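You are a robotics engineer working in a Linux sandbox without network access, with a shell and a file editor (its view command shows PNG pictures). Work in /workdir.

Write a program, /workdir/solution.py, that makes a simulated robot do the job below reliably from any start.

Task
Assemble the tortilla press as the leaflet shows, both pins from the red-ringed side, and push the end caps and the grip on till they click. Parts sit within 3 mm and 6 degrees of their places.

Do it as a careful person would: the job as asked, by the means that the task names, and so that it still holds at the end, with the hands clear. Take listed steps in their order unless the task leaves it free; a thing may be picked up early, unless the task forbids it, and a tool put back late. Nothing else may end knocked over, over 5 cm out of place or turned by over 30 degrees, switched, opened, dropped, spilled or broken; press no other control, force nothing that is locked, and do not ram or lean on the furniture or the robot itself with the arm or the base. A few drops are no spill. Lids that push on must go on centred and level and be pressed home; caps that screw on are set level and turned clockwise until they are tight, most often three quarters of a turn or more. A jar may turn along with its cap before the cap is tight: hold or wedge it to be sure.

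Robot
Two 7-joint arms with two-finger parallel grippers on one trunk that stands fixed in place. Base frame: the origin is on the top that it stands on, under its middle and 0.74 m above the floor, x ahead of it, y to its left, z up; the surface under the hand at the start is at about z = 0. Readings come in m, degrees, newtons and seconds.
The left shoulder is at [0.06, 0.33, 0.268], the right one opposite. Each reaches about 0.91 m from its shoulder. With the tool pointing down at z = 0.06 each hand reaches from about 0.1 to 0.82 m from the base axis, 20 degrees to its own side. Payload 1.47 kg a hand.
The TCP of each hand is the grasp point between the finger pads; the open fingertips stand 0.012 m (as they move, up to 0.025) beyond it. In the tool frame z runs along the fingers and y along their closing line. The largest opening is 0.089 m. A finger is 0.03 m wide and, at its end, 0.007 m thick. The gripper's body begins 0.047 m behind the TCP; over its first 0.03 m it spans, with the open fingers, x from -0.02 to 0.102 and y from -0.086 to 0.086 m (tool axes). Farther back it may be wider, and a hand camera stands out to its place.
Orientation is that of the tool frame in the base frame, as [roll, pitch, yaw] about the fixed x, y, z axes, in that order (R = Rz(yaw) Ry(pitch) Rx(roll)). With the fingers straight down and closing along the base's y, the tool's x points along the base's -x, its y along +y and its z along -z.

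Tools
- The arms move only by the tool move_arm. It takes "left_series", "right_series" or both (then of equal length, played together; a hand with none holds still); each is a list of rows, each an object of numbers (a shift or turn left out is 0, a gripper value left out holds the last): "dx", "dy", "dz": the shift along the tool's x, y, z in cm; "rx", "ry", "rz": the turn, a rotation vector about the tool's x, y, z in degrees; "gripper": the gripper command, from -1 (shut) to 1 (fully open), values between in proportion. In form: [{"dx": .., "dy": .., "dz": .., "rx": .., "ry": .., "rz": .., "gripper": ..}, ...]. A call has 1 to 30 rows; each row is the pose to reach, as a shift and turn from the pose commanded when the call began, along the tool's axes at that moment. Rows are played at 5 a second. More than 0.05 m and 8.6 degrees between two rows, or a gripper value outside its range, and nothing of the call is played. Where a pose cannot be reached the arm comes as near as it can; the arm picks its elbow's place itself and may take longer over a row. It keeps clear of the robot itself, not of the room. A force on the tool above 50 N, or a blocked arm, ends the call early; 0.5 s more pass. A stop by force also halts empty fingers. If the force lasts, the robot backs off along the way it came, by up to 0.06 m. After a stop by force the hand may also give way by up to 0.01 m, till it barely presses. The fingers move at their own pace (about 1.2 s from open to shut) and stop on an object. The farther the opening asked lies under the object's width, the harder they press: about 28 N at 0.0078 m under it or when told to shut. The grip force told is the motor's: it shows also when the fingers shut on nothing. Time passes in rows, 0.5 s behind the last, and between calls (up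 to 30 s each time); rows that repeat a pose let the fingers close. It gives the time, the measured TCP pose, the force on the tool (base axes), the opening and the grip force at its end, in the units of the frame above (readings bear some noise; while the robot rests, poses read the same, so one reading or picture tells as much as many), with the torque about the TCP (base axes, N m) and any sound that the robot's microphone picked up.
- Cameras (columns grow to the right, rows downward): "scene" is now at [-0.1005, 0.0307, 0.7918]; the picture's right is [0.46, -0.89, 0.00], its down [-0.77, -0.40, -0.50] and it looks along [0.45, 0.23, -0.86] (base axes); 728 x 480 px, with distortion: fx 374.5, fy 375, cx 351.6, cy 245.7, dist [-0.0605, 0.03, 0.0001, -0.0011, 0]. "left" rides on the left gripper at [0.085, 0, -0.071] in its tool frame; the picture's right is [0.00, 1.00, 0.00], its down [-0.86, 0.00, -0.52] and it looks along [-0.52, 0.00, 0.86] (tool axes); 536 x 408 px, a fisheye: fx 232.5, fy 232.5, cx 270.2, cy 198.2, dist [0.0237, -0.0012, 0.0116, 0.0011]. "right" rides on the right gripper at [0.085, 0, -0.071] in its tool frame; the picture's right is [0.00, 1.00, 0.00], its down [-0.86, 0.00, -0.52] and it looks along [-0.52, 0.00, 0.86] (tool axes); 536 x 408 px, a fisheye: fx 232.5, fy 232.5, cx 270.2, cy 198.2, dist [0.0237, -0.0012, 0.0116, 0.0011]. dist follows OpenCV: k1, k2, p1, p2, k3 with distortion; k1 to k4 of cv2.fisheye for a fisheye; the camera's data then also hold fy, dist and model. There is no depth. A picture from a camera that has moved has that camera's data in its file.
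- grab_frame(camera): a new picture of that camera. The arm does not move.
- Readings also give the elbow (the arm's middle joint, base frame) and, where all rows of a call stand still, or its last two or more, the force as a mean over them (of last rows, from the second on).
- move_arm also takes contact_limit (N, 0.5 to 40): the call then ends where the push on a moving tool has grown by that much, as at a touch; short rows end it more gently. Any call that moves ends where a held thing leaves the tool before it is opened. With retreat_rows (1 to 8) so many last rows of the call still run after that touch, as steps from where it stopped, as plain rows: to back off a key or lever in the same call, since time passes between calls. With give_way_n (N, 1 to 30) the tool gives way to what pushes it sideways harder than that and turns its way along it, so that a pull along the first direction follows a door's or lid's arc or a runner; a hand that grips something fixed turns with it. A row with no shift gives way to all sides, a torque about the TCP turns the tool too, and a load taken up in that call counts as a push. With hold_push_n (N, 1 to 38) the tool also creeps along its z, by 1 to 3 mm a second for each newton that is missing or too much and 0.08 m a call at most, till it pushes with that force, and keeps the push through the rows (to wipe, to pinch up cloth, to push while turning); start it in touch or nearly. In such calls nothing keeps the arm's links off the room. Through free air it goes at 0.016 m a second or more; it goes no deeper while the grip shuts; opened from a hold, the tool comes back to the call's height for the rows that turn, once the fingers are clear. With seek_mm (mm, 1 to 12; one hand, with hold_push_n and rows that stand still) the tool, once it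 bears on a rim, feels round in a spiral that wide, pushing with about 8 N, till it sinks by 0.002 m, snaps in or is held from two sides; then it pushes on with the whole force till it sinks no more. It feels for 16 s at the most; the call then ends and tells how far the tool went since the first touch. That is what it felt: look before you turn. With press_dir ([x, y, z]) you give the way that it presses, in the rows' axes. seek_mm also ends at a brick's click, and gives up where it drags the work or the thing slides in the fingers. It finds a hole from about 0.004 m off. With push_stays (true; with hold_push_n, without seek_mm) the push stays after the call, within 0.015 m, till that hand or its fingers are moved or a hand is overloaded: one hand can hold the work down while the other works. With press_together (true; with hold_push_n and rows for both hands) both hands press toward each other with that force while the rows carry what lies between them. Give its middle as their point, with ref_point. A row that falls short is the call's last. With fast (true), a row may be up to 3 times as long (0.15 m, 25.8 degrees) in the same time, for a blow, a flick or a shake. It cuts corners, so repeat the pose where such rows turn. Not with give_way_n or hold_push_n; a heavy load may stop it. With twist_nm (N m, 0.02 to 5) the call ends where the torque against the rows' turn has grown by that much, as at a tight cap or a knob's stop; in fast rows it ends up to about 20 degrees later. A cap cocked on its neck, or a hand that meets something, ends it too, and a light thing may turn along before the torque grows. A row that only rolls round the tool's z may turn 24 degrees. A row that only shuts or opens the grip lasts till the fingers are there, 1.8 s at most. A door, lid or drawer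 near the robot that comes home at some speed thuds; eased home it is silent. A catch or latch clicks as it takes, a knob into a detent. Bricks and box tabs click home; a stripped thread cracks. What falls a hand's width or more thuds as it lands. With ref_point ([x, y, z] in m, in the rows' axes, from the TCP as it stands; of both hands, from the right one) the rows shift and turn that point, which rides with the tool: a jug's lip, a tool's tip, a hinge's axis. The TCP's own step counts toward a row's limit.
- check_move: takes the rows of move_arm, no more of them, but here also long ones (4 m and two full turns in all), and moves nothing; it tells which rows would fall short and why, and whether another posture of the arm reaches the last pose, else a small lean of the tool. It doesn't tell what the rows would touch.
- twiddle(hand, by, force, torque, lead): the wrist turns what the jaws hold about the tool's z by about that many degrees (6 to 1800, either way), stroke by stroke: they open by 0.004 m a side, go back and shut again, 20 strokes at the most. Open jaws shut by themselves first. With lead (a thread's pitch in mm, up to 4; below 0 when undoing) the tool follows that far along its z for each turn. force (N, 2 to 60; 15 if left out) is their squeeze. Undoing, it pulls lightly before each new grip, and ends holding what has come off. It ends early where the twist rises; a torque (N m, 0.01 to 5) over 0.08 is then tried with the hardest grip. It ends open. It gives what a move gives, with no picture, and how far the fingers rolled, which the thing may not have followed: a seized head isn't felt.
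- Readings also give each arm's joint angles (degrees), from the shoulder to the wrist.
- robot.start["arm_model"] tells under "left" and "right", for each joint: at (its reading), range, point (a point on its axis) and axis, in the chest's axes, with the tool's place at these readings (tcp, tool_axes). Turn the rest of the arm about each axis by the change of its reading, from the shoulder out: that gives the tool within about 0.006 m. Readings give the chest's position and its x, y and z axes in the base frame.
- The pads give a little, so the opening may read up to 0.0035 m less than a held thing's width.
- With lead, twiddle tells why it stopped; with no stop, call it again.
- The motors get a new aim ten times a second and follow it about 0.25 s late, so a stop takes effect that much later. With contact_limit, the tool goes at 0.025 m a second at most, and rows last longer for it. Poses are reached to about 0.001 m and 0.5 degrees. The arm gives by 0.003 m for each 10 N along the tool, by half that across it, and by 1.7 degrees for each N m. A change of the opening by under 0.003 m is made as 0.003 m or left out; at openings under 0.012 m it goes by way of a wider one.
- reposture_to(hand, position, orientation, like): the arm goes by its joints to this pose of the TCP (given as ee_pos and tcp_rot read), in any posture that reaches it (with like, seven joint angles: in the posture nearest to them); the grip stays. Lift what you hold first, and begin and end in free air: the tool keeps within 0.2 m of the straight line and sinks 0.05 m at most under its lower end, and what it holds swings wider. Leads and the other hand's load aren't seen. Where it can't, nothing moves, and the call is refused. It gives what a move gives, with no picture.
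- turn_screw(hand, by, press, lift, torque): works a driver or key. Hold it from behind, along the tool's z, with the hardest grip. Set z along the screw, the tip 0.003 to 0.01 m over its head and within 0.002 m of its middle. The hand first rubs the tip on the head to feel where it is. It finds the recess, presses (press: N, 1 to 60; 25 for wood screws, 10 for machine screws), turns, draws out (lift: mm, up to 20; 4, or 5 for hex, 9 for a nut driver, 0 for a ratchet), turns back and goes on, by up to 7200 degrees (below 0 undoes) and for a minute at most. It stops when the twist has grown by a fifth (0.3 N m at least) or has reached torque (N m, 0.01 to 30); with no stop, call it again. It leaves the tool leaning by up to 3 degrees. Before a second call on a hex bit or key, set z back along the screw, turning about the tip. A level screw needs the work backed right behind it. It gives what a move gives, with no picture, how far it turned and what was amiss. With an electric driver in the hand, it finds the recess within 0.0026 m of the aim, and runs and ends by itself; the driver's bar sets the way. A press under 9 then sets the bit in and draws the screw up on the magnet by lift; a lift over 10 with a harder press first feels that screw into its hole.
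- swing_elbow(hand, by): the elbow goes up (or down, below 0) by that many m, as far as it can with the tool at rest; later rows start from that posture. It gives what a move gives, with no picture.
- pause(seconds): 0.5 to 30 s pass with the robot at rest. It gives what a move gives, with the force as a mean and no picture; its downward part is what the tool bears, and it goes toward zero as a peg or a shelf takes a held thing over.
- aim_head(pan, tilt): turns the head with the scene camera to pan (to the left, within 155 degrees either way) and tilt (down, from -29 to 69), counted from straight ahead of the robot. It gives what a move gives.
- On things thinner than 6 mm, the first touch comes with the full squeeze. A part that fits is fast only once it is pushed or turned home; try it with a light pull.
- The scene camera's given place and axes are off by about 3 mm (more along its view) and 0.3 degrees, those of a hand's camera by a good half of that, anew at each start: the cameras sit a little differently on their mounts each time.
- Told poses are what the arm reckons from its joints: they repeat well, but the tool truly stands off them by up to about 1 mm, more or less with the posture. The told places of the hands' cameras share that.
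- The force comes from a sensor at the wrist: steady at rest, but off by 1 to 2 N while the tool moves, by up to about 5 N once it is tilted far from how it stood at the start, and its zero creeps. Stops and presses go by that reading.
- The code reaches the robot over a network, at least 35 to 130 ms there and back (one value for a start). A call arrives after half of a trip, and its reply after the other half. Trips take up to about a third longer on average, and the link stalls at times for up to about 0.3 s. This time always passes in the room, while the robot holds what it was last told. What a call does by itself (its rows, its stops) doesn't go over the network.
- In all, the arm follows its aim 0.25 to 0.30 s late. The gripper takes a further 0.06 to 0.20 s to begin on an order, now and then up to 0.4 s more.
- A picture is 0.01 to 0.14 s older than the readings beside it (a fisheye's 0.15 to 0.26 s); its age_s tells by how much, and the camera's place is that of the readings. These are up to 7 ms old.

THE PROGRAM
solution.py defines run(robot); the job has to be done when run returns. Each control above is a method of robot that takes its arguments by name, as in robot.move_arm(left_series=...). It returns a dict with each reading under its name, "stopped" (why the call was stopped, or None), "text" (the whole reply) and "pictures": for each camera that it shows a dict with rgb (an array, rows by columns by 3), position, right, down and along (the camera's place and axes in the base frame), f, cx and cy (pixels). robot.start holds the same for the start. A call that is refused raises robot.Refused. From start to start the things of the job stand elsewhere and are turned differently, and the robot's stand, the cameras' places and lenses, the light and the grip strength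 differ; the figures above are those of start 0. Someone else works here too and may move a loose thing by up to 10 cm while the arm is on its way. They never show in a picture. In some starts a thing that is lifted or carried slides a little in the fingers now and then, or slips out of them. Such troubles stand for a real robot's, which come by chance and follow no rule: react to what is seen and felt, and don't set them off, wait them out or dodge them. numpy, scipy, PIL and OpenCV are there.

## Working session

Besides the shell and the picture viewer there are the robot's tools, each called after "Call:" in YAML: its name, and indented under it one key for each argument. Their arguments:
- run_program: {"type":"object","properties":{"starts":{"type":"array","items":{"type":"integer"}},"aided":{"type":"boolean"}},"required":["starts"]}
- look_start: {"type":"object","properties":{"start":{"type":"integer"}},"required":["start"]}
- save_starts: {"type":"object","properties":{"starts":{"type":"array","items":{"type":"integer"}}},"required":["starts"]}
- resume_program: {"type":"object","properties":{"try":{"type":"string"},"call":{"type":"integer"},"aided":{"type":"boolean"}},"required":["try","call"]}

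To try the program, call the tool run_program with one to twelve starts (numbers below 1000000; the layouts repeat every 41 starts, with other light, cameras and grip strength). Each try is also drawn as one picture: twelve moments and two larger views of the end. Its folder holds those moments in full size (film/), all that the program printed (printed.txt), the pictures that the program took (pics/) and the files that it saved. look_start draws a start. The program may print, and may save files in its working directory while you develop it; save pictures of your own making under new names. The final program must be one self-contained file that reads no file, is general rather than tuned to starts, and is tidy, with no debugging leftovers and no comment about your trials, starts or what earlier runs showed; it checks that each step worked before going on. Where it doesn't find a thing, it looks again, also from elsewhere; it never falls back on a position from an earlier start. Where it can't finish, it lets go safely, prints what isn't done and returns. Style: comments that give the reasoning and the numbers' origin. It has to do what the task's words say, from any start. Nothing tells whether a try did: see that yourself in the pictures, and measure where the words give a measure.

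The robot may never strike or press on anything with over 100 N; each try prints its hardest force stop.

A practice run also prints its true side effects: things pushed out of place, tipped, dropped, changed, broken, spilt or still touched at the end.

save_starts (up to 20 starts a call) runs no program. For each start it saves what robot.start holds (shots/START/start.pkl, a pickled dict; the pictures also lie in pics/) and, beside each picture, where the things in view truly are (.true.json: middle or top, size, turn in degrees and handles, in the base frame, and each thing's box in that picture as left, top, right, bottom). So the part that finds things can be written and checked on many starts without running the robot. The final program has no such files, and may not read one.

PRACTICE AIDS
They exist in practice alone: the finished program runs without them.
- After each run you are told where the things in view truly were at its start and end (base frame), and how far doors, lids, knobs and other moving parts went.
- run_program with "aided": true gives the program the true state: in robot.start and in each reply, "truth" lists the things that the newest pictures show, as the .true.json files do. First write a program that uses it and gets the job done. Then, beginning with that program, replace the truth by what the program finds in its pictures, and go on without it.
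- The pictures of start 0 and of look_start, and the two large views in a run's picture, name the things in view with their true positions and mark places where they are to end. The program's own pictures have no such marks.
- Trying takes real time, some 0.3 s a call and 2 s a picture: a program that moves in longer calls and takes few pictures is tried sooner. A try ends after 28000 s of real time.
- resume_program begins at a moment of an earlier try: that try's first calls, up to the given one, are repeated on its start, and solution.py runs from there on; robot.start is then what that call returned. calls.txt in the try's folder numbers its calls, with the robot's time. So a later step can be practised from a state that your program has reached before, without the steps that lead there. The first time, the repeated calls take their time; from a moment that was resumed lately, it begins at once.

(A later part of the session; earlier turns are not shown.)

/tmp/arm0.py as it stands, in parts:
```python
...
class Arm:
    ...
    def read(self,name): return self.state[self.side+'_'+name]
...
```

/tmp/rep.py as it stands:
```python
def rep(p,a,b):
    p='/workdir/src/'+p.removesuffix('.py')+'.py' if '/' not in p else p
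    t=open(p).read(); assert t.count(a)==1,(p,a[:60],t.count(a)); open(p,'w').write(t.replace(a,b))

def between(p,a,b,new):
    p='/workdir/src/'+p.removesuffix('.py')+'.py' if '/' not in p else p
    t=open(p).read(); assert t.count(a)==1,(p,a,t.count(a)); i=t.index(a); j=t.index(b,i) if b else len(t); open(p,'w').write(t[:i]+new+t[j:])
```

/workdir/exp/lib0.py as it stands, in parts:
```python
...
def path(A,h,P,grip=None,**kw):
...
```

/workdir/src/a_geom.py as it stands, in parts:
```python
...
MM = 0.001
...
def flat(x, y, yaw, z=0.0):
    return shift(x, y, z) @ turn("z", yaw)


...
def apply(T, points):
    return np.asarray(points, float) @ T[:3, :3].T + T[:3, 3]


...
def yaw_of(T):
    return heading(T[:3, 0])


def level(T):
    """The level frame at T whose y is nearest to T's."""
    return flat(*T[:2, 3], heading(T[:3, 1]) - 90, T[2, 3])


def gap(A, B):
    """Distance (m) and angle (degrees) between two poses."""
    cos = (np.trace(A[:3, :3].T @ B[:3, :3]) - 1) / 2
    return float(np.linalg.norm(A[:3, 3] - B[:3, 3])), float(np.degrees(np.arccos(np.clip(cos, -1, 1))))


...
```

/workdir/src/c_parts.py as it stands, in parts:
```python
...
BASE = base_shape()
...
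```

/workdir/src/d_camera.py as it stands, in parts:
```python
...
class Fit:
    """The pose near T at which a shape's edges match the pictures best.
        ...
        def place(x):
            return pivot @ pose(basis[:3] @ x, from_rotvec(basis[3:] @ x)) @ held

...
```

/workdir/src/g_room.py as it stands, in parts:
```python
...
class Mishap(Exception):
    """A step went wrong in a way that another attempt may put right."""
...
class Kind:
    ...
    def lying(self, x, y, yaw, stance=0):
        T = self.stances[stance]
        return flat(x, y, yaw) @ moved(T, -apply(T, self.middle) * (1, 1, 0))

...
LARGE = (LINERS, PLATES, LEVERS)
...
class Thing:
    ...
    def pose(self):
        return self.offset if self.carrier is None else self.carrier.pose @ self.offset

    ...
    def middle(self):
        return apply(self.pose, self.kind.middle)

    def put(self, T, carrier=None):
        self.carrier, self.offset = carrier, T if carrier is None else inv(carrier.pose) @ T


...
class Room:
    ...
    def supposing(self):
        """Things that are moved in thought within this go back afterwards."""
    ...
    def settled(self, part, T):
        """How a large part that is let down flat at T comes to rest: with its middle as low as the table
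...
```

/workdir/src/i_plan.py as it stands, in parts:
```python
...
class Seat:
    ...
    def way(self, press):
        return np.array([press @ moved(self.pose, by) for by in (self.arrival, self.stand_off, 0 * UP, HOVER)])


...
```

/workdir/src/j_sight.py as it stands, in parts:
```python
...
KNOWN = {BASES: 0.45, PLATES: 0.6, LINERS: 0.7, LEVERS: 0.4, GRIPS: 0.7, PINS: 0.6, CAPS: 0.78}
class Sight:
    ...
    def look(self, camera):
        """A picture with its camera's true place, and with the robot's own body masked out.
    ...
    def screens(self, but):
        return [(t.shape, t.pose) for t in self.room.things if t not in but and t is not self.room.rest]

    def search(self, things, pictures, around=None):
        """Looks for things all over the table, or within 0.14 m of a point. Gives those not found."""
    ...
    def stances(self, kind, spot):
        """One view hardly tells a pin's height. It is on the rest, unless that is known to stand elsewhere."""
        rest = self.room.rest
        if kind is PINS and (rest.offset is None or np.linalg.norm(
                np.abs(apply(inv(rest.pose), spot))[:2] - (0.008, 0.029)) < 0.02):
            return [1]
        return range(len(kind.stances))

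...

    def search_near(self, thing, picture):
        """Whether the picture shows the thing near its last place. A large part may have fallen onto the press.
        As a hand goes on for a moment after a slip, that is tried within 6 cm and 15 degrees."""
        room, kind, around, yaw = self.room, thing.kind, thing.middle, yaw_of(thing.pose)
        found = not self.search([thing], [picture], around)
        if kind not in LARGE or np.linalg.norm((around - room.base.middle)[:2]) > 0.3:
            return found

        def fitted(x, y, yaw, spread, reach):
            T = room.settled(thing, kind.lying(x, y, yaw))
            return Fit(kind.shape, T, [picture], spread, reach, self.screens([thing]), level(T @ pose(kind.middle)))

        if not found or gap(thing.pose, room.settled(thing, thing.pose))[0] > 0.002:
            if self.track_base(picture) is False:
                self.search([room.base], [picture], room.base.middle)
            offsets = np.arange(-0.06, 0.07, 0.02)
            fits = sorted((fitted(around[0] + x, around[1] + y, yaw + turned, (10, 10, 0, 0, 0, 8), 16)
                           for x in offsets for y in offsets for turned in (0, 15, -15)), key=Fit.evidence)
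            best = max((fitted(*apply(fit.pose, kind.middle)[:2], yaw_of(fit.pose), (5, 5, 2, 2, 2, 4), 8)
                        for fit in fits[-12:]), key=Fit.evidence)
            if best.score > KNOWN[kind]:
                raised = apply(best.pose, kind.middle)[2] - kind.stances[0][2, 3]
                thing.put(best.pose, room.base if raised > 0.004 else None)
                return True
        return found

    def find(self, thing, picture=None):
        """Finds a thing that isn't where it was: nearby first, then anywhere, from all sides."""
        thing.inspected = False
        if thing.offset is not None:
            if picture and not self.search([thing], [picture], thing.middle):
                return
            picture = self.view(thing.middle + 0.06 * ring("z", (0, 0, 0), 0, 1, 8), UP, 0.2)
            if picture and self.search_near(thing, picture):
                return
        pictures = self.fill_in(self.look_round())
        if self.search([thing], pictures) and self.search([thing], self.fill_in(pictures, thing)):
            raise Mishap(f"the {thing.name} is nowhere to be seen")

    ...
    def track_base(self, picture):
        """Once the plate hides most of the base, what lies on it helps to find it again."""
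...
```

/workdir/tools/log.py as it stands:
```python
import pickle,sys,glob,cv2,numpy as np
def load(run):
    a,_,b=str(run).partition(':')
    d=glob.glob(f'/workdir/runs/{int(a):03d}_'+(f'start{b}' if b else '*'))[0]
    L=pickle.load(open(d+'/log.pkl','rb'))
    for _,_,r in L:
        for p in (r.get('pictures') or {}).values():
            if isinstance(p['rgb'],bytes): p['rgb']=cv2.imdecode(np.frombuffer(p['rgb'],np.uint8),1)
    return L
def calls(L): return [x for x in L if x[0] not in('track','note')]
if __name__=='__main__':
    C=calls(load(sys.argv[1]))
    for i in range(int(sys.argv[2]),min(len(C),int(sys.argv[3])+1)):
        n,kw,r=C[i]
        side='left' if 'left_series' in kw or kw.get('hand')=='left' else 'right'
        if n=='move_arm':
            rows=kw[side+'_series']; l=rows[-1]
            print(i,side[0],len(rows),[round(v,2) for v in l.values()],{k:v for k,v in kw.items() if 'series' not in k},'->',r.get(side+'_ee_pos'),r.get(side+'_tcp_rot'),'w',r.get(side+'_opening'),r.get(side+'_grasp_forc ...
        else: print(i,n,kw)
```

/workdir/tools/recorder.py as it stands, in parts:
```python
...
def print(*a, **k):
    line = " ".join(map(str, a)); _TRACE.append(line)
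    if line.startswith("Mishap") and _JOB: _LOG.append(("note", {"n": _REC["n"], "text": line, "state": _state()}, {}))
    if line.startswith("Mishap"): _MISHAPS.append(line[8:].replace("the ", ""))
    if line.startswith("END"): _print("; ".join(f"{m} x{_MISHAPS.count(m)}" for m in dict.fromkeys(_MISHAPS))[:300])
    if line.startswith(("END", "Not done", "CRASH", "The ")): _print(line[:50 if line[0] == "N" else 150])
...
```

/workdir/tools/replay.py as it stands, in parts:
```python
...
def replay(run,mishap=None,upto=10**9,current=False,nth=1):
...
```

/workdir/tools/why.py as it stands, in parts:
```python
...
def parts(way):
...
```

```bash
cd /workdir && cat src/h_arm.py; cat /tmp/r74.py; cat tools/replay.py; cat tools/rep.py
```

```text
# ----------------------------------------------------------------------------
# Moving the arms
# ----------------------------------------------------------------------------

class Link:
    """The robot's calls and its latest readings."""

    def __init__(self, robot):
        self.robot, self.readings, self.heard = robot, dict(robot.start), ""

    def call(self, name, **arguments):
        try:
            reply = getattr(self.robot, name)(**arguments)
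        except self.robot.Refused as refusal:
            raise Mishap(f"{name} was refused: {refusal}") from None
        self.readings.update(reply)
        self.heard += reply.get("heard") or ""
        return reply


class Arm:
    """One arm. Rows count from the commanded pose, which is carried along in `pose`: readings are
    noisier than the arm's moves, so they only take over where a move didn't end as asked."""

    def __init__(self, link, room, side):
        self.link, self.room, self.side = link, room, side
        # The other arm; what this one holds; where its last slide began; where it last met something unforeseen.
        self.other = self.load = self.way_out = self.met = None
        self.gripping = False
        self.pose = self.measured

    def reading(self, name):
        return self.link.readings[f"{self.side}_{name}"]

    @property
    def measured(self):
        return pose(self.reading("ee_pos"), Rotation.from_euler("xyz", self.reading("tcp_rot"), True).as_matrix())

    @property
    def opening(self):
        return self.reading("opening")

    @property
    def push(self):
        return float(np.linalg.norm(self.reading("wrist_force")))

    @property
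    def posture(self):
        return Posture(self.side, self.pose, self.opening, self.reading("elbow"))

    def rows(self, poses, opening=None):
        rows = []
        for D in inv(self.pose) @ np.array(poses):
            values = np.r_[100 * D[:3, 3], np.degrees(rotvec(D))].tolist()
            rows.append(dict(zip(("dx", "dy", "dz", "rx", "ry", "rz"), values)))
            if opening is not None:
                rows[-1]["gripper"] = float(np.clip(2 * opening / OPEN - 1, -1, 1))
        return {f"{self.side}_series": rows}

    def follow(self, poses, opening=None, **options):
        """Plays the poses and tells whether the tool got to the last one."""
        for k in range(0, len(poses), 30):
            batch = poses[k:k + 30]
            reply = self.link.call("move_arm", **self.rows(batch, opening), **options)
            # Under load the arm gives by up to 0.6 mm and 0.1 degrees for each newton.
            distance, angle = gap(self.measured, batch[-1])
            arrived = not reply["stopped"] and distance < 0.006 + 0.6 * MM * self.push and angle < 3 + 0.1 * self.push
            self.pose = batch[-1] if arrived else self.measured
            if self.load and self.opening < self.load.kind.width - 5 * MM:
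                part, self.load, self.gripping = self.load, None, False
                part.put(part.kind.lying(*part.middle[:2], yaw_of(part.pose)))
                part.inspected = False
                raise Mishap(f"the {part.name} slipped out of the fingers")
            if not arrived:
                if not reply["stopped"]:
                    self.room.missed[self.side].append(poses[-1])
                return False
        return True

    def line(self, goal, step=0.02, **options):
        """Straight to the goal. Its repeat lets the arm, which lags, come to rest before a picture."""
        return self.follow(steps(self.pose, goal, step) + [goal], **options)

    def descend(self, goal, force):
        """Level to above the goal, then down to it, unless something is in the way."""
        above = moved(goal, max(self.pose[2, 3] - goal[2, 3] - 0.005, 0) * UP)
        poses = steps(self.pose, above, 0.005) + steps(above, goal, 0.005) + [goal]
        if self.follow(poses, contact_limit=force) or gap(self.pose, goal)[0] < 0.0025:
            return True
        self.met = self.pose[:3, 3]
        return False

    def lift(self, height):
        return self.line(moved(self.pose, height * UP))

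    def draw_back(self):
        """Back to where a slide began. Tells whether the load came along freely."""
        start, self.way_out = self.way_out, None
        return start is None or self.line(start, 0.004, contact_limit=10)

    def ease(self):
        """Gives way to what the hand pushes against, so that the arm doesn't spring when it lets go."""
        for _ in range(3):
            if self.push > 3:
                self.line(moved(self.pose, 0.5 * MM * np.array(self.reading("wrist_force"))), 0.004)

    def grip(self):
        self.follow([self.pose], 0)
        self.follow([self.pose])
        self.gripping = True
        return self.opening

    def release(self, opening):
        if self.load:
            self.load.put(self.load.pose)
        self.load, self.gripping, self.way_out = None, False, None
        self.follow([self.pose], opening)

    def polar(self, T, roll):
        """Radius, bearing and height from the arm's foot, and twist, lean and tilt. Moving evenly in these
        goes round the foot and winds the last joint the way that it can."""
        tilt, lean, yaw = Rotation.from_matrix((T @ turn("x", 180))[:3, :3]).as_euler("xyz", True)
        out = T[:2, 3] - SHOULDER[self.side][:2]
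        return np.array([np.hypot(*out), heading(out), T[2, 3], roll + wrap(yaw - heading(out) - roll), lean, tilt])

    def unpolar(self, radius, bearing, z, twist, lean=0, tilt=0):
        return flat(*SHOULDER[self.side][:2], bearing, z) @ upright((radius, 0, 0), twist, lean) @ turn("x", tilt)

    def detours(self, a, b):
        """Pairs of stations between two poses (as in `polar`): at several heights and radii, then at random."""
        for rise, radius in itertools.product((None, 0, 0.04, 0.09, 0.15, 0.22), (None, 0.32, 0.45)):
            ups = [a.copy(), b.copy()]
            for up in ups:
                up[2] = up[2] if rise is None else max(a[2], b[2]) + rise
                if radius:
                    up[0], up[4] = radius, up[4] if self.load else 0
            yield ups
        chance = np.random.default_rng(0)
        while True:
            ups = a + np.sort(chance.random((2, 6)), 0) * (b - a)
            ups[:, 0], ups[:, 2] = chance.uniform(0.2, 0.55, 2), max(a[2], b[2]) + chance.uniform(0, 0.2, 2)
            yield list(ups + chance.normal(0, (0, 10, 0, 20, 10, 0), (2, 6)))

    def route(self, goal, openings, avoid):
        """The shortest of some ways to the goal that keep their distance. They are checked every half row."""
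        a = self.polar(self.pose, self.reading("joint angles")[6] * (1 if self.side == "left" else -1))
        b = self.polar(goal, Posture(self.side, goal).roll[0])
        if abs(a[3] + wrap(b[3] - a[3])) < 188:
            b[3] = a[3] + wrap(b[3] - a[3])
        best, poses = np.inf, None
        for tried, ups in enumerate(itertools.islice(self.detours(a, b), 300)):
            if tried >= 18 and best < 100 + tried / 3:
                break
            way = [self.pose]
            for p, q in zip([a] + ups, ups + [b]):
                d = q - p
                length = np.linalg.norm((d[0], np.radians(d[1]) * max(p[0], q[0]), d[2]))
                count = 2 * int(np.ceil(max(length / 0.035, np.linalg.norm((d[1] + d[3], d[4], d[5])) / 7.5)))
                way += [self.unpolar(*(p + d * (k + 1) / count)) for k in range(count)]
            if len(way) / 2 < best:
                cost = len(way) / 2 + self.risk(way, openings, avoid)
                if cost < best:
                    best, poses = cost, way[2::2] + [goal]
        if poses is None:
            self.room.missed[self.side].append(goal)
            raise Mishap(f"the {self.side} arm has no free way")
        return poses

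    def risk(self, way, openings, avoid):
        """A way should keep 25 mm off everything and 10 mm inside the reach, except near its ends."""
        postures = [Posture(self.side, way, opening) for opening in openings]
        free = np.min([self.room.clearance(posture, load=self.load) for posture in postures], 0)
        if avoid:
            free = np.minimum(free, apart(postures[-1].balls(), self.other.posture.balls())[:, 0] - 0.02)
        risk, grown = 0, 0.005 * np.arange(len(way))
        for margin, wanted in ((free, 0.025), (postures[0].slack(), 0.01)):
            eased = np.minimum(margin[0] + grown, margin[-1] + grown[::-1])
            if (margin < np.minimum(eased - 0.012, 0.002)).any():
                return np.inf
            lacking = np.maximum(np.minimum(eased, wanted) - margin, 0)
            risk += 2500 * lacking.max() + 50 * lacking.sum()
        return risk

    def go(self, goal, opening=None, then=()):
        """Through free air to the goal. The other arm steps aside, also for the poses to come."""
        with contextlib.suppress(Mishap):
            self.unwind()
        # The fingers move on the way: open, they reach wider, and half shut, they reach lower.
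        least, most = sorted((self.opening, opening or self.opening))
        poses = self.route(goal, np.linspace(least, most, 1 + round((most - least) / 0.025)), self.other.gripping)
        swept = Posture(self.side, poses[::2] + [goal] + list(then), most).balls()
        if not self.other.gripping and apart(swept, self.other.posture.balls()).min() < 0.05:
            self.other.retire(swept, (0.26, 0.36), (0.16, 0.28))
        self.travel(poses, opening)

    def travel(self, poses, opening=None):
        """Turning swings the elbow out, where the planning doesn't expect it. So a way is gone in legs
        of eight rows at most, and the elbow is raised again after each."""
        for leg in np.array_split(poses, np.ceil(len(poses) / 8)):
            arrived = self.follow(leg, opening)
            # In free air the sensor shows up to 5 N of error, and the plate's 5 N of weight.
            touched = self.link.readings["stopped"] or self.push > (13 if self.load else 8)
            natural = Posture(self.side, self.pose)
            astray = natural.elbow[0] - self.reading("elbow")
            if np.linalg.norm(astray) > 0.1 and abs(natural.roll[0]) < 160:
                self.link.call("swing_elbow", hand=self.side, by=float(abs(astray[2]) + 0.01))
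            if touched:
                self.met = self.pose[:3, 3]
                raise Mishap(f"the {self.side} hand met something on its way")
        if not arrived:
            raise Mishap(f"the {self.side} hand didn't get where it should")

    def retire(self, swept, radii, heights):
        """Goes to a free place nearby, at one of the radii and heights, away from what the other arm sweeps."""
        twist, outward = np.clip(self.posture.roll[0], -90, 90), np.sign(SHOULDER[self.side][1])
        # Farther inward than 60 degrees, the hand would be shut in behind the camera's pole.
        places = np.array([self.unpolar(radius, outward * bearing, z, twist)
                           for radius in radii for bearing in range(-60, 136, 15) for z in heights])
        free = apart(Posture(self.side, places, self.opening).balls(), swept).min(1)
        cost = (self.room.strain(self.side, places, self.opening) + 10 * ramp(free, 0.1)
                + np.linalg.norm(places[:, :3, 3] - self.pose[:3, 3], axis=1))
        for k in np.argsort(cost)[:min(12, np.isfinite(cost).sum())]:
            with contextlib.suppress(Mishap):
                return self.travel(self.route(places[k], [self.opening], True))
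        raise Mishap(f"the {self.side} arm can't make way")

    def unwind(self):
        """While the upper arm stands upright, joints 1 and 3 may turn against each other, and end up half
        a turn off, near their ends. There (389 mm out, 160 mm up) they can be turned back with the hand still."""
        if abs(self.reading("joint angles")[2]) > 100 and not self.gripping:
            self.retire(self.other.posture.balls(), [0.389], [0.16])
            self.link.call("swing_elbow", hand=self.side, by=0.2)
            first, _, third, *others = self.reading("joint angles")
            self.link.call("reposture_to", hand=self.side, position=self.reading("ee_pos"),
                           orientation=self.reading("tcp_rot"), like=[wrap(first + third), 0, 0, *others])
            self.pose = self.measured
import sys; sys.path.insert(0,'/workdir/tools')
from replay import *
ns,job,fr=replay('28:74',None,upto=33,current=True)
ns.pop('print'); globals().update(ns)
for t in (job.room.base,job.room.parts[0]): print(t.name,t.pose[:3,3],t.middle,Rotation.from_matrix(t.pose[:3,:3]).as_euler('xyz',True),t.carrier,t.inspected)
print(list(fr))
C=calls(load('28:74'))
ims=[list(C[n][2]['pictures'].values())[-1]['rgb'] for n in (33,35)]
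cv2.imwrite('/tmp/a.png',np.hstack(ims)[...,::-1])
"""Replays a run's calls to its own solution.py (or the current src). Stops at the k-th Mishap made; gives the frames."""
import sys,glob; sys.path.insert(0,'/workdir/tools')
from log import *
class Stop(BaseException): pass
class Fake:
    class Refused(Exception): pass
    def __init__(s,C,upto): s.C,s.k,s.start,s.upto=C,0,C[0][2],upto
    def __getattr__(s,name):
        def call(**kw):
            s.k+=1
            if s.k>=len(s.C) or s.k>s.upto: raise Stop('end')
            if s.C[s.k][0]!=name: raise Stop(f'diverged at {s.k}: {name} vs {s.C[s.k][0]}')
            if 'refused' in s.C[s.k][2]: raise s.Refused(s.C[s.k][2]['refused'])
            return s.C[s.k][2]
        return call
def replay(run,mishap=None,upto=10**9,current=False,nth=1):
    a,b=run.split(':'); ns={'__name__':'sol'}
    src=''.join(open(f).read() for f in sorted(glob.glob('/workdir/src/*.py'))) if current else open(f'/workdir/runs/{int(a):03d}_start{b}/solution.py').read().split('# ---- development only')[0]
    exec(compile(src,'sol','exec'),ns); ns['print']=lambda *a,**k:None
    count=[0]
    def init(self,text):
        Exception.__init__(self,text)
        if mishap and mishap in text and not {'view','retire'}&{f.function for f in __import__('inspect').stack(0)}:
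            count[0]+=1
            if count[0]==nth: raise Stop(text)
    ns['Mishap'].__init__=init
    robot=Fake(calls(load(run)),upto); job=ns['Job'](robot); frames={}
    try: job.assemble()
    except Stop as e:
        print('stopped at call',robot.k,e); tb=e.__traceback__
        while tb: frames[tb.tb_frame.f_code.co_name]=dict(tb.tb_frame.f_locals); tb=tb.tb_next
    np.set_printoptions(precision=3,suppress=True,linewidth=200)
    return ns,job,frames

def rep(p,a,b):
    p='/workdir/src/'+p.removesuffix('.py')+'.py' if '/' not in p else p
    t=open(p).read(); assert t.count(a)==1,(p,a[:60],t.count(a)); open(p,'w').write(t.replace(a,b))

def between(p,a,b,new):
    p='/workdir/src/'+p.removesuffix('.py')+'.py' if '/' not in p else p
    t=open(p).read(); assert t.count(a)==1,(p,a,t.count(a)); i=t.index(a); j=t.index(b,i) if b else len(t); open(p,'w').write(t[:i]+new+t[j:])
```

```bash
cd /workdir && cat src/g_room.py
```

```text
# ----------------------------------------------------------------------------
# The things, how they are gripped, and the room that they leave for the arms
# ----------------------------------------------------------------------------

class Mishap(Exception):
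    """A step went wrong in a way that another attempt may put right."""


def grasps(point, yaws, leans, depth, width):
    """Tool poses in a part's frame (mm), with the camera towards each of the yaws.

    The 30 mm wide pads reach `depth` below the point and, at the height of the part's flank,
    15 mm ahead of it, however they lean. That keeps them off the table and off the ears."""
    result = []
    for yaw, lean in itertools.product(yaws, leans):
        leaning, angle, rise = upright((0, 0, 0), 0, lean), np.radians(abs(lean)), depth + 4.5
        corner = apply(leaning, (np.copysign(15, lean), 0, fingertip(width * MM) / MM))
        ahead = rise * np.tan(angle) if lean >= 0 else min(rise / np.tan(angle), 30 * np.cos(angle))
        tcp = np.array([15 - ahead, 0, -depth]) - corner
        result.append(pose(np.array(point) * MM) @ turn("z", yaw) @ pose(tcp * MM) @ leaning)
    return result


class Kind:
    """A sort of part. `stances` are the ways it lies, first that on the bare table; `level` is the height
    of its outline and `width` what the jaws read on it. With the `fitting` grasps the camera sees the end
    that has to go in; the `other` ones only serve to lay it somewhere handier."""

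    def __init__(self, name, shape, colour=NOT_WOOD, stances=(np.eye(4),), level=0, width=0, fitting=(), other=()):
        self.name, self.shape, self.colour, self.stances = name, shape, colour, stances
        self.level, self.width = level * MM, width * MM
        self.fitting, self.grasps = list(fitting), list(fitting) + list(other)
        self.opening = self.width + 14 * MM
        # The middle of what shows in its colour, about which it is turned in a search.
        shown = np.vstack([s.corners for s in shape.solids if colour != RED or s.tone == "red"])
        self.middle = (shown.min(0) + shown.max(0)) / 2 * (1, 1, 0)
        self.size = np.ptp(shown, axis=0)[:2].min()

    def lying(self, x, y, yaw, stance=0):
        T = self.stances[stance]
        return flat(x, y, yaw) @ moved(T, -apply(T, self.middle) * (1, 1, 0))

    def turned(self, T, degrees):
        """T turned round on the spot."""
        spot = pose(apply(T, self.middle))
        return spot @ turn("z", degrees) @ inv(spot) @ T


FORWARD, LEANS = (0, 12, 24, 35), (0, 12, -12, 24, -24, 35, -35)
BASES = Kind("base", BASE, level=24)
LINERS = Kind("liner", LINER, NOT_WOOD, [shift()], 3, 26, grasps((102, 0, 13), [180], LEANS, 8, 26),
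              grasps((102, 0, 13), [0], LEANS, 8, 26))
# The plate weighs 5 N, so it is gripped over its centre of mass, 8 mm towards the lug.
PLATES = Kind("plate", PLATE, NOT_WOOD, [shift()], 4, 15.9, grasps((0, -8, 15), [-90, 90], LEANS, 8, 16))
LEVERS = Kind("lever", LEVER, NOT_WOOD, [shift(z=0.008)], 10, 12,
              grasps((0, -80, 0), [90], (0, 12, -12, 24, 35), 5, 12),
              [G for y in (-80, -130) for G in grasps((0, y, 0), [90, -90], FORWARD, 5, 12)])
# A pin lies level on its rest; on the table its tip sinks.
PINS = Kind("pin", PIN, RED, [shift(z=0.01) @ turn("y", -6.6), shift(z=0.0195)], 16, 19.3,
            grasps((17.5, 0, 0), [180], LEANS, 13, 20) + grasps((17.5, 0, 0), [180], FORWARD, 7.5, 20),
            grasps((9, 0, 0), [0], FORWARD, 7.5, 20))
# A cap lies with its mouth a little lowered.
CAPS = Kind("cap", CAP, BLACK, [shift(z=0.0097) @ turn("y", 3)], 10, 20.2,
            grasps((-17.5, 0, 0), [0], FORWARD, 6.5, 21), grasps((-9, 0, 0), [0, 90, 180, -90], FORWARD, 7, 21))
GRIPS = Kind("grip", GRIP, BLACK, [shift(z=0.011)], 11, 22, grasps((-50, 0, 0), [0], (0, 12, -12, 24), 8, 21),
             grasps((-37, 0, 0), [0, 180], FORWARD, 8, 21))
LARGE = (LINERS, PLATES, LEVERS)
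# The leaflet is only seen from afar, to some 5 mm, so the arms take it for larger.
LEAFLETS = Kind("leaflet", leaflet_shape(8))
# The wooden rest under the pins, from the middle between their heads.
RESTS = Kind("pin rest", Shape([box((-53, -3), (-50, 50), (0, 22), "wood")], (), 10))


class Thing:
    """Something on the table, or riding on a carrier: a hand, or the base."""

    def __init__(self, kind, T=None):
        self.kind, self.name, self.shape = kind, kind.name, kind.shape
        self.carrier, self.offset = None, T
        # Whether it was seen from close by; whether it is on its way to its seat; where it was taken from.
        self.inspected, self.bound, self.home = False, False, None

    @property
    def pose(self):
        return self.offset if self.carrier is None else self.carrier.pose @ self.offset

    @property
    def middle(self):
        return apply(self.pose, self.kind.middle)

    def put(self, T, carrier=None):
        self.carrier, self.offset = carrier, T if carrier is None else inv(carrier.pose) @ T


def ramp(value, enough):
    """0 where there is enough, rising to 1 where there is nothing."""
    return np.clip(1 - value / enough, 0, None) ** 2


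class Room:
    BESIDE = 0.22       # what stands beside the table (a stove) may be this high

    def __init__(self):
        self.table, self.missed = None, {side: [] for side in SHOULDER}
        self.leaflet, self.rest, self.base = Thing(LEAFLETS), Thing(RESTS), Thing(BASES)
        self.parts = [Thing(kind) for kind in (LINERS, PLATES, LEVERS, GRIPS, PINS, PINS, CAPS, CAPS)]

    @property
    def things(self):
        return [t for t in [self.leaflet, self.rest, self.base] + self.parts if t.offset is not None]

    @property
    def press(self):
        return [self.base] + [part for part in self.parts if part.carrier is self.base]

    @property
    def riders(self):
        return [(part.shape, part.offset) for part in self.press[1:]]

    @property
    def standing(self):
        return [t for t in self.things if t.carrier in (None, self.base)]

    @contextlib.contextmanager
    def supposing(self):
        """Things that are moved in thought within this go back afterwards."""
        states = [(thing, thing.carrier, thing.offset) for thing in self.things]
        try:
            yield
        finally:
            for thing, carrier, offset in states:
                thing.carrier, thing.offset = carrier, offset

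    def distance(self, points, but=()):
        """How far points on the table are from its edge, the robot's feet and the things on it."""
        fixed = [(COLUMN, shift(*shoulder[:2])) for shoulder in SHOULDER.values()] + [(POLE, np.eye(4))]
        fixed += [(t.shape, t.pose) for t in self.standing if t not in but]
        return np.min([self.table.inside(points)] + [s.distance(apply(inv(T), points), 0.06) for s, T in fixed], 0)

    def settled(self, part, T):
        """How a large part that is let down flat at T comes to rest: with its middle as low as the table
        and the press allow. The lever is too narrow to tell how it rolls."""
        pivot, heights = T @ pose(part.kind.middle), np.arange(75) * MM
        points = apply(T, part.shape.hull)
        probes = points[:, None] * (1, 1, 0) + heights[:, None] * UP
        filled = np.any([t.shape.distance(apply(inv(t.pose), probes), MM) <= 0 for t in self.press if t is not part], 0)
        # Each point rises by the middle's rise and by the two slopes times its arms.
        arms = np.c_[np.ones(len(points)), apply(inv(pivot), points)[:, :2]]
        roll = 0 if part.kind is LEVERS else 0.5
        rise, along_x, along_y = optimize.linprog((1, 0, 0), -arms, points[:, 2] - (filled * heights).max(1),
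                                                  bounds=((0, None), (-roll, roll), (-0.5, 0.5))).x
        return pivot @ pose(rise * UP, from_rotvec((along_y, -along_x, 0))) @ pose(-part.kind.middle)

    def clearance(self, posture, touching=(), load=None):
        """Per pose, the narrowest gap round the arm. Fingers may come close to the table and to the
        `touching` things."""
        middles, radii = posture.balls()
        if load is not None:
            hull = apply(load.offset, load.shape.hull) @ posture.poses[:, :3, :3].transpose(0, 2, 1)
            middles = np.concatenate([hull + posture.poses[:, None, :3, 3], middles], 1)
            radii = np.r_[np.zeros(hull.shape[1]), radii]
        tips = len(radii) - ARM_BALLS + FINGER_BALLS
        hand = len(radii) - ARM_BALLS + HAND_BALLS
        gaps = middles[..., 2] - radii
        gaps[:, :tips][gaps[:, :tips] > 1.5 * MM] = np.inf
        beside = np.maximum(self.table.inside(middles[:, :hand]), middles[:, :hand, 2] - self.BESIDE)
        gaps[:, :hand] = np.minimum(gaps[:, :hand], beside - radii[:hand])
        gaps = np.minimum(gaps, self.table.from_wall(middles) - radii)
        # The robot keeps an arm 130 mm from the middle of the other's shoulder.
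        for shoulder in SHOULDER.values():
            if shoulder is not posture.shoulder:
                gaps = np.minimum(gaps, np.linalg.norm(middles - shoulder, axis=-1) - radii - 0.127)
        solids = [(COLUMN, shift(*s[:2]), slice(hand if s is posture.shoulder else None)) for s in SHOULDER.values()]
        solids += [(POLE, np.eye(4), slice(None))]
        solids += [(t.shape, t.pose, slice(tips if t in touching else 0, None)) for t in self.standing]
        for shape, T, balls in solids:
            away = shape.distance(apply(inv(T), middles[:, balls]), radii[balls] + 0.03) - radii[balls]
            gaps[:, balls] = np.minimum(gaps[:, balls], away)
        return gaps.min(1)

    def strain(self, side, poses, opening, touching=()):
        """Per pose, how awkward it is: 0 if easy, about 1 at some limit, infinite beyond it."""
        shape, poses = np.shape(poses)[:-2], np.reshape(poses, (-1, 4, 4))
        posture = Posture(side, poses, opening)
        slack, cost = posture.slack(), np.full(len(poses), np.inf)
        able = slack > 0
        if able.any():
            free = self.clearance(Posture(side, poses[able], opening), touching) - 3 * MM
            cost[able] = np.where(free > 0, ramp(free, 0.014), np.inf)
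        # Where the arm has failed to get once, it is sent again only for want of another way.
        for T in self.missed[side]:
            cost += 4 * ((np.linalg.norm(poses[:, :3, 3] - T[:3, 3], axis=1) < 0.03)
                         & (np.sum(poses[:, :3, :3] * T[:3, :3], (1, 2)) > 1 + 2 * np.cos(np.radians(10))))
        # The last joint ends at 175 degrees; beyond it the elbow has to swing out.
        return (cost + ramp(slack, 0.03) + ramp(180 - np.abs(posture.roll), 25)).reshape(shape)
```

```bash
cd /workdir && export OMP_NUM_THREADS=1 OPENBLAS_NUM_THREADS=1 && python3 tools/log.py 28:74 24 40 | cut -c1-220; time python3 /tmp/r74.py; cat tools/trail.py | head -40
```

```text
24 grab_frame {'camera': 'left'}
25 l 12 [0.07, -0.17, 4.97, -0.06, 0.28, 0.48] {'contact_limit': 6} -> [0.1827, 0.0433, 0.0299] [180.0, 0.3, 3.2] w 0.0395 0.2 F [-0.1, 0.0, 0.0] 47.5   
26 l 1 [0.0, 0.0, 0.0, 0.0, 0.0, 0.0, -1.0] {} -> [0.1832, 0.0428, 0.0299] [179.6, 0.0, 3.2] w 0.026 23.2 F [-0.1, 0.4, 0.5] 49.0   
27 l 1 [0.0, 0.0, 0.0, 0.0, 0.0, 0.0] {} -> [0.1832, 0.0428, 0.0299] [179.6, 0.0, 3.3] w 0.026 24.5 F [0.2, -0.1, 0.1] 49.8   
28 l 4 [0.0, 0.0, -4.5, 0.0, 0.0, 0.0] {} -> [0.183, 0.0426, 0.0759] [179.4, 0.2, 3.0] w 0.0263 23.6 F [0.7, -1.3, -5.1] 51.2   
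29 l 7 [4.72, -2.54, -8.02, -0.0, 0.0, -29.53] {} -> [0.2292, 0.0714, 0.1554] [-179.9, -0.2, 32.7] w 0.026 24.0 F [0.1, 0.0, -1.0] 53.2   
30 l 6 [7.78, -1.53, 0.0, -0.0, 0.0, -44.3] {} -> [0.2865, 0.1261, 0.1555] [179.8, -0.1, 77.0] w 0.0 7.3 F [0.2, -0.2, 0.0] 55.2 stopped in row 6 (left hand): the held thing left the tool;   
31 l 1 [0.0, 0.0, 0.0, 0.0, 0.0, 0.0, -0.21] {} -> [0.2858, 0.1253, 0.1553] [179.8, -0.1, 77.0] w 0.0347 0.0 F [0.0, -0.2, 0.0] 57.4   
32 l 4 [8.12, 0.01, 1.9, 0.18, -0.13, 17.0, 1.0] {} -> [0.3043, 0.2048, 0.1368] [179.9, 0.1, 60.1] w 0.0885 0.1 F [0.1, 0.0, 0.0] 59.0   
33 grab_frame {'camera': 'left'}
34 l 3 [0.41, -0.05, -6.33, 0.09, 0.01, 0.17, 1.0] {} -> [0.3058, 0.2087, 0.2003] [-179.9, -0.2, 59.6] w 0.0885 0.1 F [0.0, -0.2, 0.3] 71.1   
35 grab_frame {'camera': 'left'}
36 aim_head {'pan': -45, 'tilt': 60}
37 grab_frame {'camera': 'scene'}
38 aim_head {'pan': 0, 'tilt': 60}
39 grab_frame {'camera': 'scene'}
40 aim_head {'pan': 45, 'tilt': 60}
stopped at call 34 end
base [0.292 0.259 0.   ] [0.292 0.259 0.   ] [  0.      0.    -80.705] None True
liner [0.31  0.226 0.   ] [0.306 0.21  0.   ] [   0.    0. -103.] None False
['replay', 'assemble', 'attempt', 'lay_in', 'fetch', 'inspect', 'find', 'view', 'go', 'travel', 'follow', 'call']
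"""Where slipped parts landed, against the rows of the call in which they slipped."""
import sys,re; sys.path.insert(0,'/workdir/tools')
from held import *
def tool(r,side): return pose(r[side+'_ee_pos'],Rotation.from_euler('xyz',r[side+'_tcp_rot'],True).as_matrix())
for d in sorted(glob.glob('/workdir/runs/02[03-58]_*')+glob.glob('/workdir/runs/027_*')+glob.glob('/workdir/runs/019_*')):
    lines=open(d+'/trace.txt').read().splitlines()
    ev=[(int(re.search(r'#(\d+)',lines[i-1]).group(1)),l.split()[2]) for i,l in enumerate(lines) if l.startswith('Mishap') and 'slipped' in l]
    if not ev: continue
    L=pickle.load(open(d+'/log.pkl','rb')); C=calls(L)
    for n,name in ev:
        while C[n][0]!='move_arm' or 'left the tool' not in str(C[n][2].get('stopped')):
            n+=1
            if n>=len(C): break
        if n>=len(C): continue
        kw=C[n][1]; side='left' if 'left_series' in kw else 'right'
        m=n-1
        while side+'_ee_pos' not in C[m][2]: m-=1
        A=tool(C[m][2],side); rows=[A]+[A@pose(np.array([r['dx'],r['dy'],r['dz']])/100,from_rotvec(np.radians([r['rx'],r['ry'],r['rz']]))) for r in kw[side+'_series']]
        S=tool(C[n][2],side)
        g=max(k for k in range(n) if C[k][0]=='move_arm' and C[k][1].get(side+'_series',[{}])[0].get('gripper')==-1)
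        G=tool(C[g][2],side)
        t0=[x[1] for x in L if x[0]=='track' and x[1]['name']==name and x[1]['n']<=g][-1]['after']
        off=inv(G)@t0; c=np.array(CEN[name])*MM
        tr=None
        for k in range(n+1,min(n+12,len(C))):
            if C[k][0]=='grab_frame':
                tr=truth_of(C[k][2],name,S[:3,3])
                if tr: break
        if not tr: continue
        at=int(np.argmin([gap(T,S)[0]+gap(T,S)[1]/300 for T in rows]))
        ty=[v for k,v in tr.items() if 'turn' in k or 'yaw' in k][0]
        f=lambda T:'%.0f/%.0f'%(np.linalg.norm((apply(T@off,c)-tr['centre'])[:2])*1000,wrap(2*(yaw_of(T@off)-ty))/2)
        print(d[-11:],name,'calls since grip',n-g,'row',at,'of',len(rows)-1,'z %.2f'%S[2,3],'stop',f(S),'back',[f(rows[k]) for k in range(at-1,max(at-7,-1),-1)])
real	0m25.498s
user	0m25.185s
sys	0m0.375s
```

```bash
cd /workdir && export OMP_NUM_THREADS=1 OPENBLAS_NUM_THREADS=1 && time python3 tools/trail.py 2>&1 | cut -c1-200
```

```text
019_start13 plate calls since grip 2 row 3 of 4 z 0.08 stop 1/0 back ['2/1', '2/1', '2/1']
/019_start4 lever calls since grip 4 row 5 of 17 z 0.09 stop 90/82 back ['65/80', '32/77', '14/75', '42/73', '77/70']
020_start19 lever calls since grip 4 row 9 of 16 z 0.09 stop 81/9 back ['37/4', '3/1', '32/-3', '67/-7', '101/-11', '110/-11']
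020_start21 liner calls since grip 2 row 3 of 4 z 0.07 stop 1/-0 back ['1/-0', '1/-0', '1/-0']
020_start21 lever calls since grip 6 row 5 of 15 z 0.09 stop 78/-79 back ['49/-79', '21/-80', '23/-80', '53/-80', '86/-81']
020_start24 lever calls since grip 3 row 8 of 21 z 0.09 stop 80/-1 back ['37/-1', '3/-1', '31/-0', '65/-0', '73/-0', '90/-0']
020_start24 lever calls since grip 3 row 5 of 15 z 0.09 stop 61/-1 back ['39/-1', '10/-0', '19/-0', '47/-0', '75/0']
020_start27 lever calls since grip 3 row 11 of 14 z 0.11 stop 61/0 back ['40/0', '12/0', '18/-0', '48/-1', '78/-1', '109/-1']
/023_start0 lever calls since grip 2 row 3 of 4 z 0.07 stop 1/-0 back ['1/-0', '1/-0', '1/-0']
024_start27 plate calls since grip 2 row 3 of 4 z 0.08 stop 1/0 back ['1/0', '1/0', '1/0']
024_start33 plate calls since grip 2 row 3 of 4 z 0.08 stop 2/1 back ['2/1', '2/1', '2/1']
024_start33 lever calls since grip 3 row 3 of 17 z 0.14 stop 51/0 back ['22/0', '2/0', '27/0']
024_start49 lever calls since grip 4 row 5 of 16 z 0.11 stop 70/1 back ['21/1', '12/0', '45/-0', '78/-1', '77/-1']
025_start52 plate calls since grip 3 row 3 of 4 z 0.13 stop 2/1 back ['2/1', '2/1', '2/1']
025_start62 liner calls since grip 2 row 3 of 4 z 0.07 stop 2/-0 back ['1/-0', '1/-0', '1/-0']
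025_start63 lever calls since grip 4 row 5 of 18 z 0.15 stop 99/4 back ['49/4', '27/4', '27/4', '27/4', '27/4']
027_start65 plate calls since grip 3 row 3 of 4 z 0.13 stop 6/3 back ['5/3', '5/3', '5/3']
027_start68 liner calls since grip 2 row 3 of 4 z 0.08 stop 2/0 back ['1/0', '1/0', '1/0']
028_start74 liner calls since grip 4 row 6 of 6 z 0.16 stop 105/33 back ['92/26', '77/18', '62/11', '47/4', '32/-4', '21/-11']
real	0m1.740s
user	0m1.190s
sys	0m0.459s
```

```bash
cd /workdir && export OMP_NUM_THREADS=1 OPENBLAS_NUM_THREADS=1 && cat > /tmp/e.py <<'EOF'
exec(open('/workdir/tools/rep.py').read())
rep('h_arm','''            self.pose = batch[-1] if arrived else self.measured
            if self.load and self.opening < self.load.kind.width - 5 * MM:
                part, self.load, self.gripping = self.load, None, False
                part.put(part.kind.lying(*part.middle[:2], yaw_of(part.pose)))
                part.inspected = False
                raise Mishap(f"the {part.name} slipped out of the fingers")
''','''            way, self.pose = [self.pose, *batch], batch[-1] if arrived else self.measured
            if self.load and self.opening < self.load.kind.width - 5 * MM:
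                self.lose(way)
''')
rep('h_arm','''    def line(self, goal, step=0.02, **options):''','''    def lose(self, way):
        """The hand stops only when the empty jaws have shut, some 6 mm a row. The load fell that much earlier."""
        part, self.load, self.gripping = self.load, None, False
        row = np.argmin([gap(T, self.pose)[0] for T in way]) - round(part.kind.width / 0.006)
        T = way[max(row, 0)] @ part.offset
        part.put(part.kind.lying(*apply(T, part.kind.middle)[:2], yaw_of(T)))
        part.inspected = False
        raise Mishap(f"the {part.name} slipped out of the fingers")

    def line(self, goal, step=0.02, **options):''')
between('j_sight','    def search_near(self, thing, picture):','    def find(self, thing, picture=None):','''    def search_near(self, thing, picture):
        """Whether the picture shows the thing near its last place. A large part may have fallen onto the press,
        and the press may have been moved meanwhile."""
        room, last = self.room, thing.pose
        beside_press = thing.kind in LARGE and np.linalg.norm((thing.middle - room.base.middle)[:2]) < 0.3
        found = not self.search([thing], [picture], thing.middle)
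        if not beside_press or found and gap(thing.pose, room.settled(thing, thing.pose))[0] < 0.002:
            return found
        self.track_base(picture)
        if self.search_on_press(thing, picture, last):
            return True
        with room.without(thing):
            shifted = self.track_base(picture) is False and not self.search([room.base], [picture], room.base.middle)
        return shifted and self.search_on_press(thing, picture, last) or found

    def search_on_press(self, part, picture, last):
        """Tries the ways in which the part can lie on the press within 6 cm and 15 degrees of its last pose."""
        def fitted(x, y, yaw, spread, reach):
            T = self.room.settled(part, kind.lying(x, y, yaw))
            return Fit(kind.shape, T, [picture], spread, reach, self.screens([part]), level(T @ pose(kind.middle)))

        kind, offsets = part.kind, np.arange(-0.06, 0.07, 0.02)
        fits = sorted((fitted(*apply(last, kind.middle)[:2] + (x, y), yaw_of(last) + turned, (10, 10, 0, 0, 0, 8), 16)
                       for x in offsets for y in offsets for turned in (0, 15, -15)), key=Fit.evidence)
        best = max((fitted(*apply(fit.pose, kind.middle)[:2], yaw_of(fit.pose), (5, 5, 2, 2, 2, 4), 8)
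                    for fit in fits[-12:]), key=Fit.evidence)
        if best.score > KNOWN[kind]:
            raised = apply(best.pose, kind.middle)[2] - kind.stances[0][2, 3]
            part.put(best.pose, self.room.base if raised > 0.004 else None)
        return best.score > KNOWN[kind]

''')
rep('g_room','''    def distance(self, points, but=()):''','''    @contextlib.contextmanager
    def without(self, thing):
        """Within this, a thing whose place is in doubt hides nothing."""
        state, thing.carrier, thing.offset = (thing.carrier, thing.offset), None, None
        try:
            yield
        finally:
            thing.carrier, thing.offset = state

    def distance(self, points, but=()):''')
EOF
python3 /tmp/e.py
cat > /tmp/r74.py <<'EOF'
import sys; sys.path.insert(0,'/workdir/tools')
from replay import *
ns,job,fr=replay('28:74',None,upto=31,current=True)
ns.pop('print'); globals().update(ns)
def show():
    for t in (job.room.base,job.room.parts[0]): print(t.name,t.pose[:3,3],t.middle,Rotation.from_matrix(t.pose[:3,:3]).as_euler('xyz',True),t.carrier,t.inspected)
show()
C=calls(load('28:74'))
R=job.link.robot
for n in (33,35):
    with job.room.supposing():
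        R.k=n-1; R.upto=n; job.link.readings.update(C[n-1][2])
        pic=job.sight.look('left')
        print(n, job.sight.search_near(job.room.parts[0],pic)); show()
EOF
time python3 /tmp/r74.py
```

```text
stopped at call 32 end
base [0.292 0.259 0.   ] [0.292 0.259 0.   ] [  0.      0.    -80.705] None True
liner [0.319 0.163 0.   ] [0.308 0.151 0.   ] [   0.       0.    -132.382] None False
33 True
base [0.292 0.259 0.   ] [0.292 0.259 0.   ] [  0.      0.    -80.705] None True
liner [0.328 0.12  0.017] [0.316 0.109 0.017] [ -12.838    0.811 -136.501] <sol.Thing object at 0x7fbd59110e10> False
35 True
base [0.292 0.259 0.   ] [0.292 0.259 0.   ] [  0.      0.    -80.705] None True
liner [0.329 0.12  0.017] [0.317 0.109 0.017] [ -12.152    0.75  -136.338] <sol.Thing object at 0x7fbd59110e10> False
real	0m31.382s
user	0m31.249s
sys	0m0.260s
```

```bash
cd /workdir && export OMP_NUM_THREADS=1 OPENBLAS_NUM_THREADS=1 && cat > /tmp/r74.py <<'EOF'
import sys; sys.path.insert(0,'/workdir/tools')
from replay import *
ns,job,fr=replay('28:74',None,upto=31,current=True)
ns.pop('print'); globals().update(ns)
room,sight=job.room,job.sight
def show():
    for t in (job.room.base,job.room.parts[0]): print(t.name,t.pose[:3,3],t.middle,Rotation.from_matrix(t.pose[:3,:3]).as_euler('xyz',True),t.carrier,t.inspected)
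C=calls(load('28:74'))
R=job.link.robot
ims=[]
for n in (33,35):
    with job.room.supposing():
        R.k=n-1; R.upto=n; job.link.readings.update(C[n-1][2])
        pic=job.sight.look('left')
        ims.append(C[n][2]['pictures']['left']['rgb'])
        for scr in (sight.screens([room.base]), sight.screens([room.base,room.parts[0]])):
            f=Fit(BASE,room.base.pose,[pic],(1.5,1.5,.3,0,0,.5),6,scr); print(n,'stale',f.score,f.count)
            f=Fit(BASE,flat(0.241,0.209,-71),[pic],(5,5,.3,0,0,3),8,scr); print(n,'true',f.score,f.count,f.pose[:2,3],yaw_of(f.pose))
        print(sight.track_base(pic)); show()
        with room.without(room.parts[0]):
            print(sight.track_base(pic), sight.search([room.base],[pic],room.base.middle))
        show()
cv2.imwrite('/tmp/a.png',np.hstack(ims)[...,::-1])
EOF
time python3 /tmp/r74.py
```

```text
stopped at call 32 end
33 stale 0.04856050828900081 504.10260605034205
33 true 0.7113422705882876 395.96772900236317 [0.242 0.211] -71.549089289428
33 stale 0.04856050828900081 504.10260605034205
33 true 0.7113422705882876 395.96772900236317 [0.242 0.211] -71.549089289428
False
base [0.292 0.259 0.   ] [0.292 0.259 0.   ] [  0.      0.    -80.705] None True
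liner [0.319 0.163 0.   ] [0.308 0.151 0.   ] [   0.       0.    -132.382] None False
False []
base [0.242 0.211 0.   ] [0.242 0.211 0.   ] [  0.      0.    -71.562] None False
liner [0.319 0.163 0.   ] [0.308 0.151 0.   ] [   0.       0.    -132.382] None False
35 stale 0.047090286135039454 390.8278824119368
35 true 0.7339686850339266 353.5482839482153 [0.242 0.211] -71.61676053605711
35 stale 0.047090286135039454 390.8278824119368
35 true 0.7339686850339266 353.5482839482153 [0.242 0.211] -71.61676053605711
False
base [0.292 0.259 0.   ] [0.292 0.259 0.   ] [  0.      0.    -80.705] None False
liner [0.319 0.163 0.   ] [0.308 0.151 0.   ] [   0.       0.    -132.382] None False
False []
base [0.242 0.211 0.   ] [0.242 0.211 0.   ] [  0.      0.    -71.622] None False
liner [0.319 0.163 0.   ] [0.308 0.151 0.   ] [   0.       0.    -132.382] None False
real	0m21.830s
user	0m21.702s
sys	0m0.268s
```

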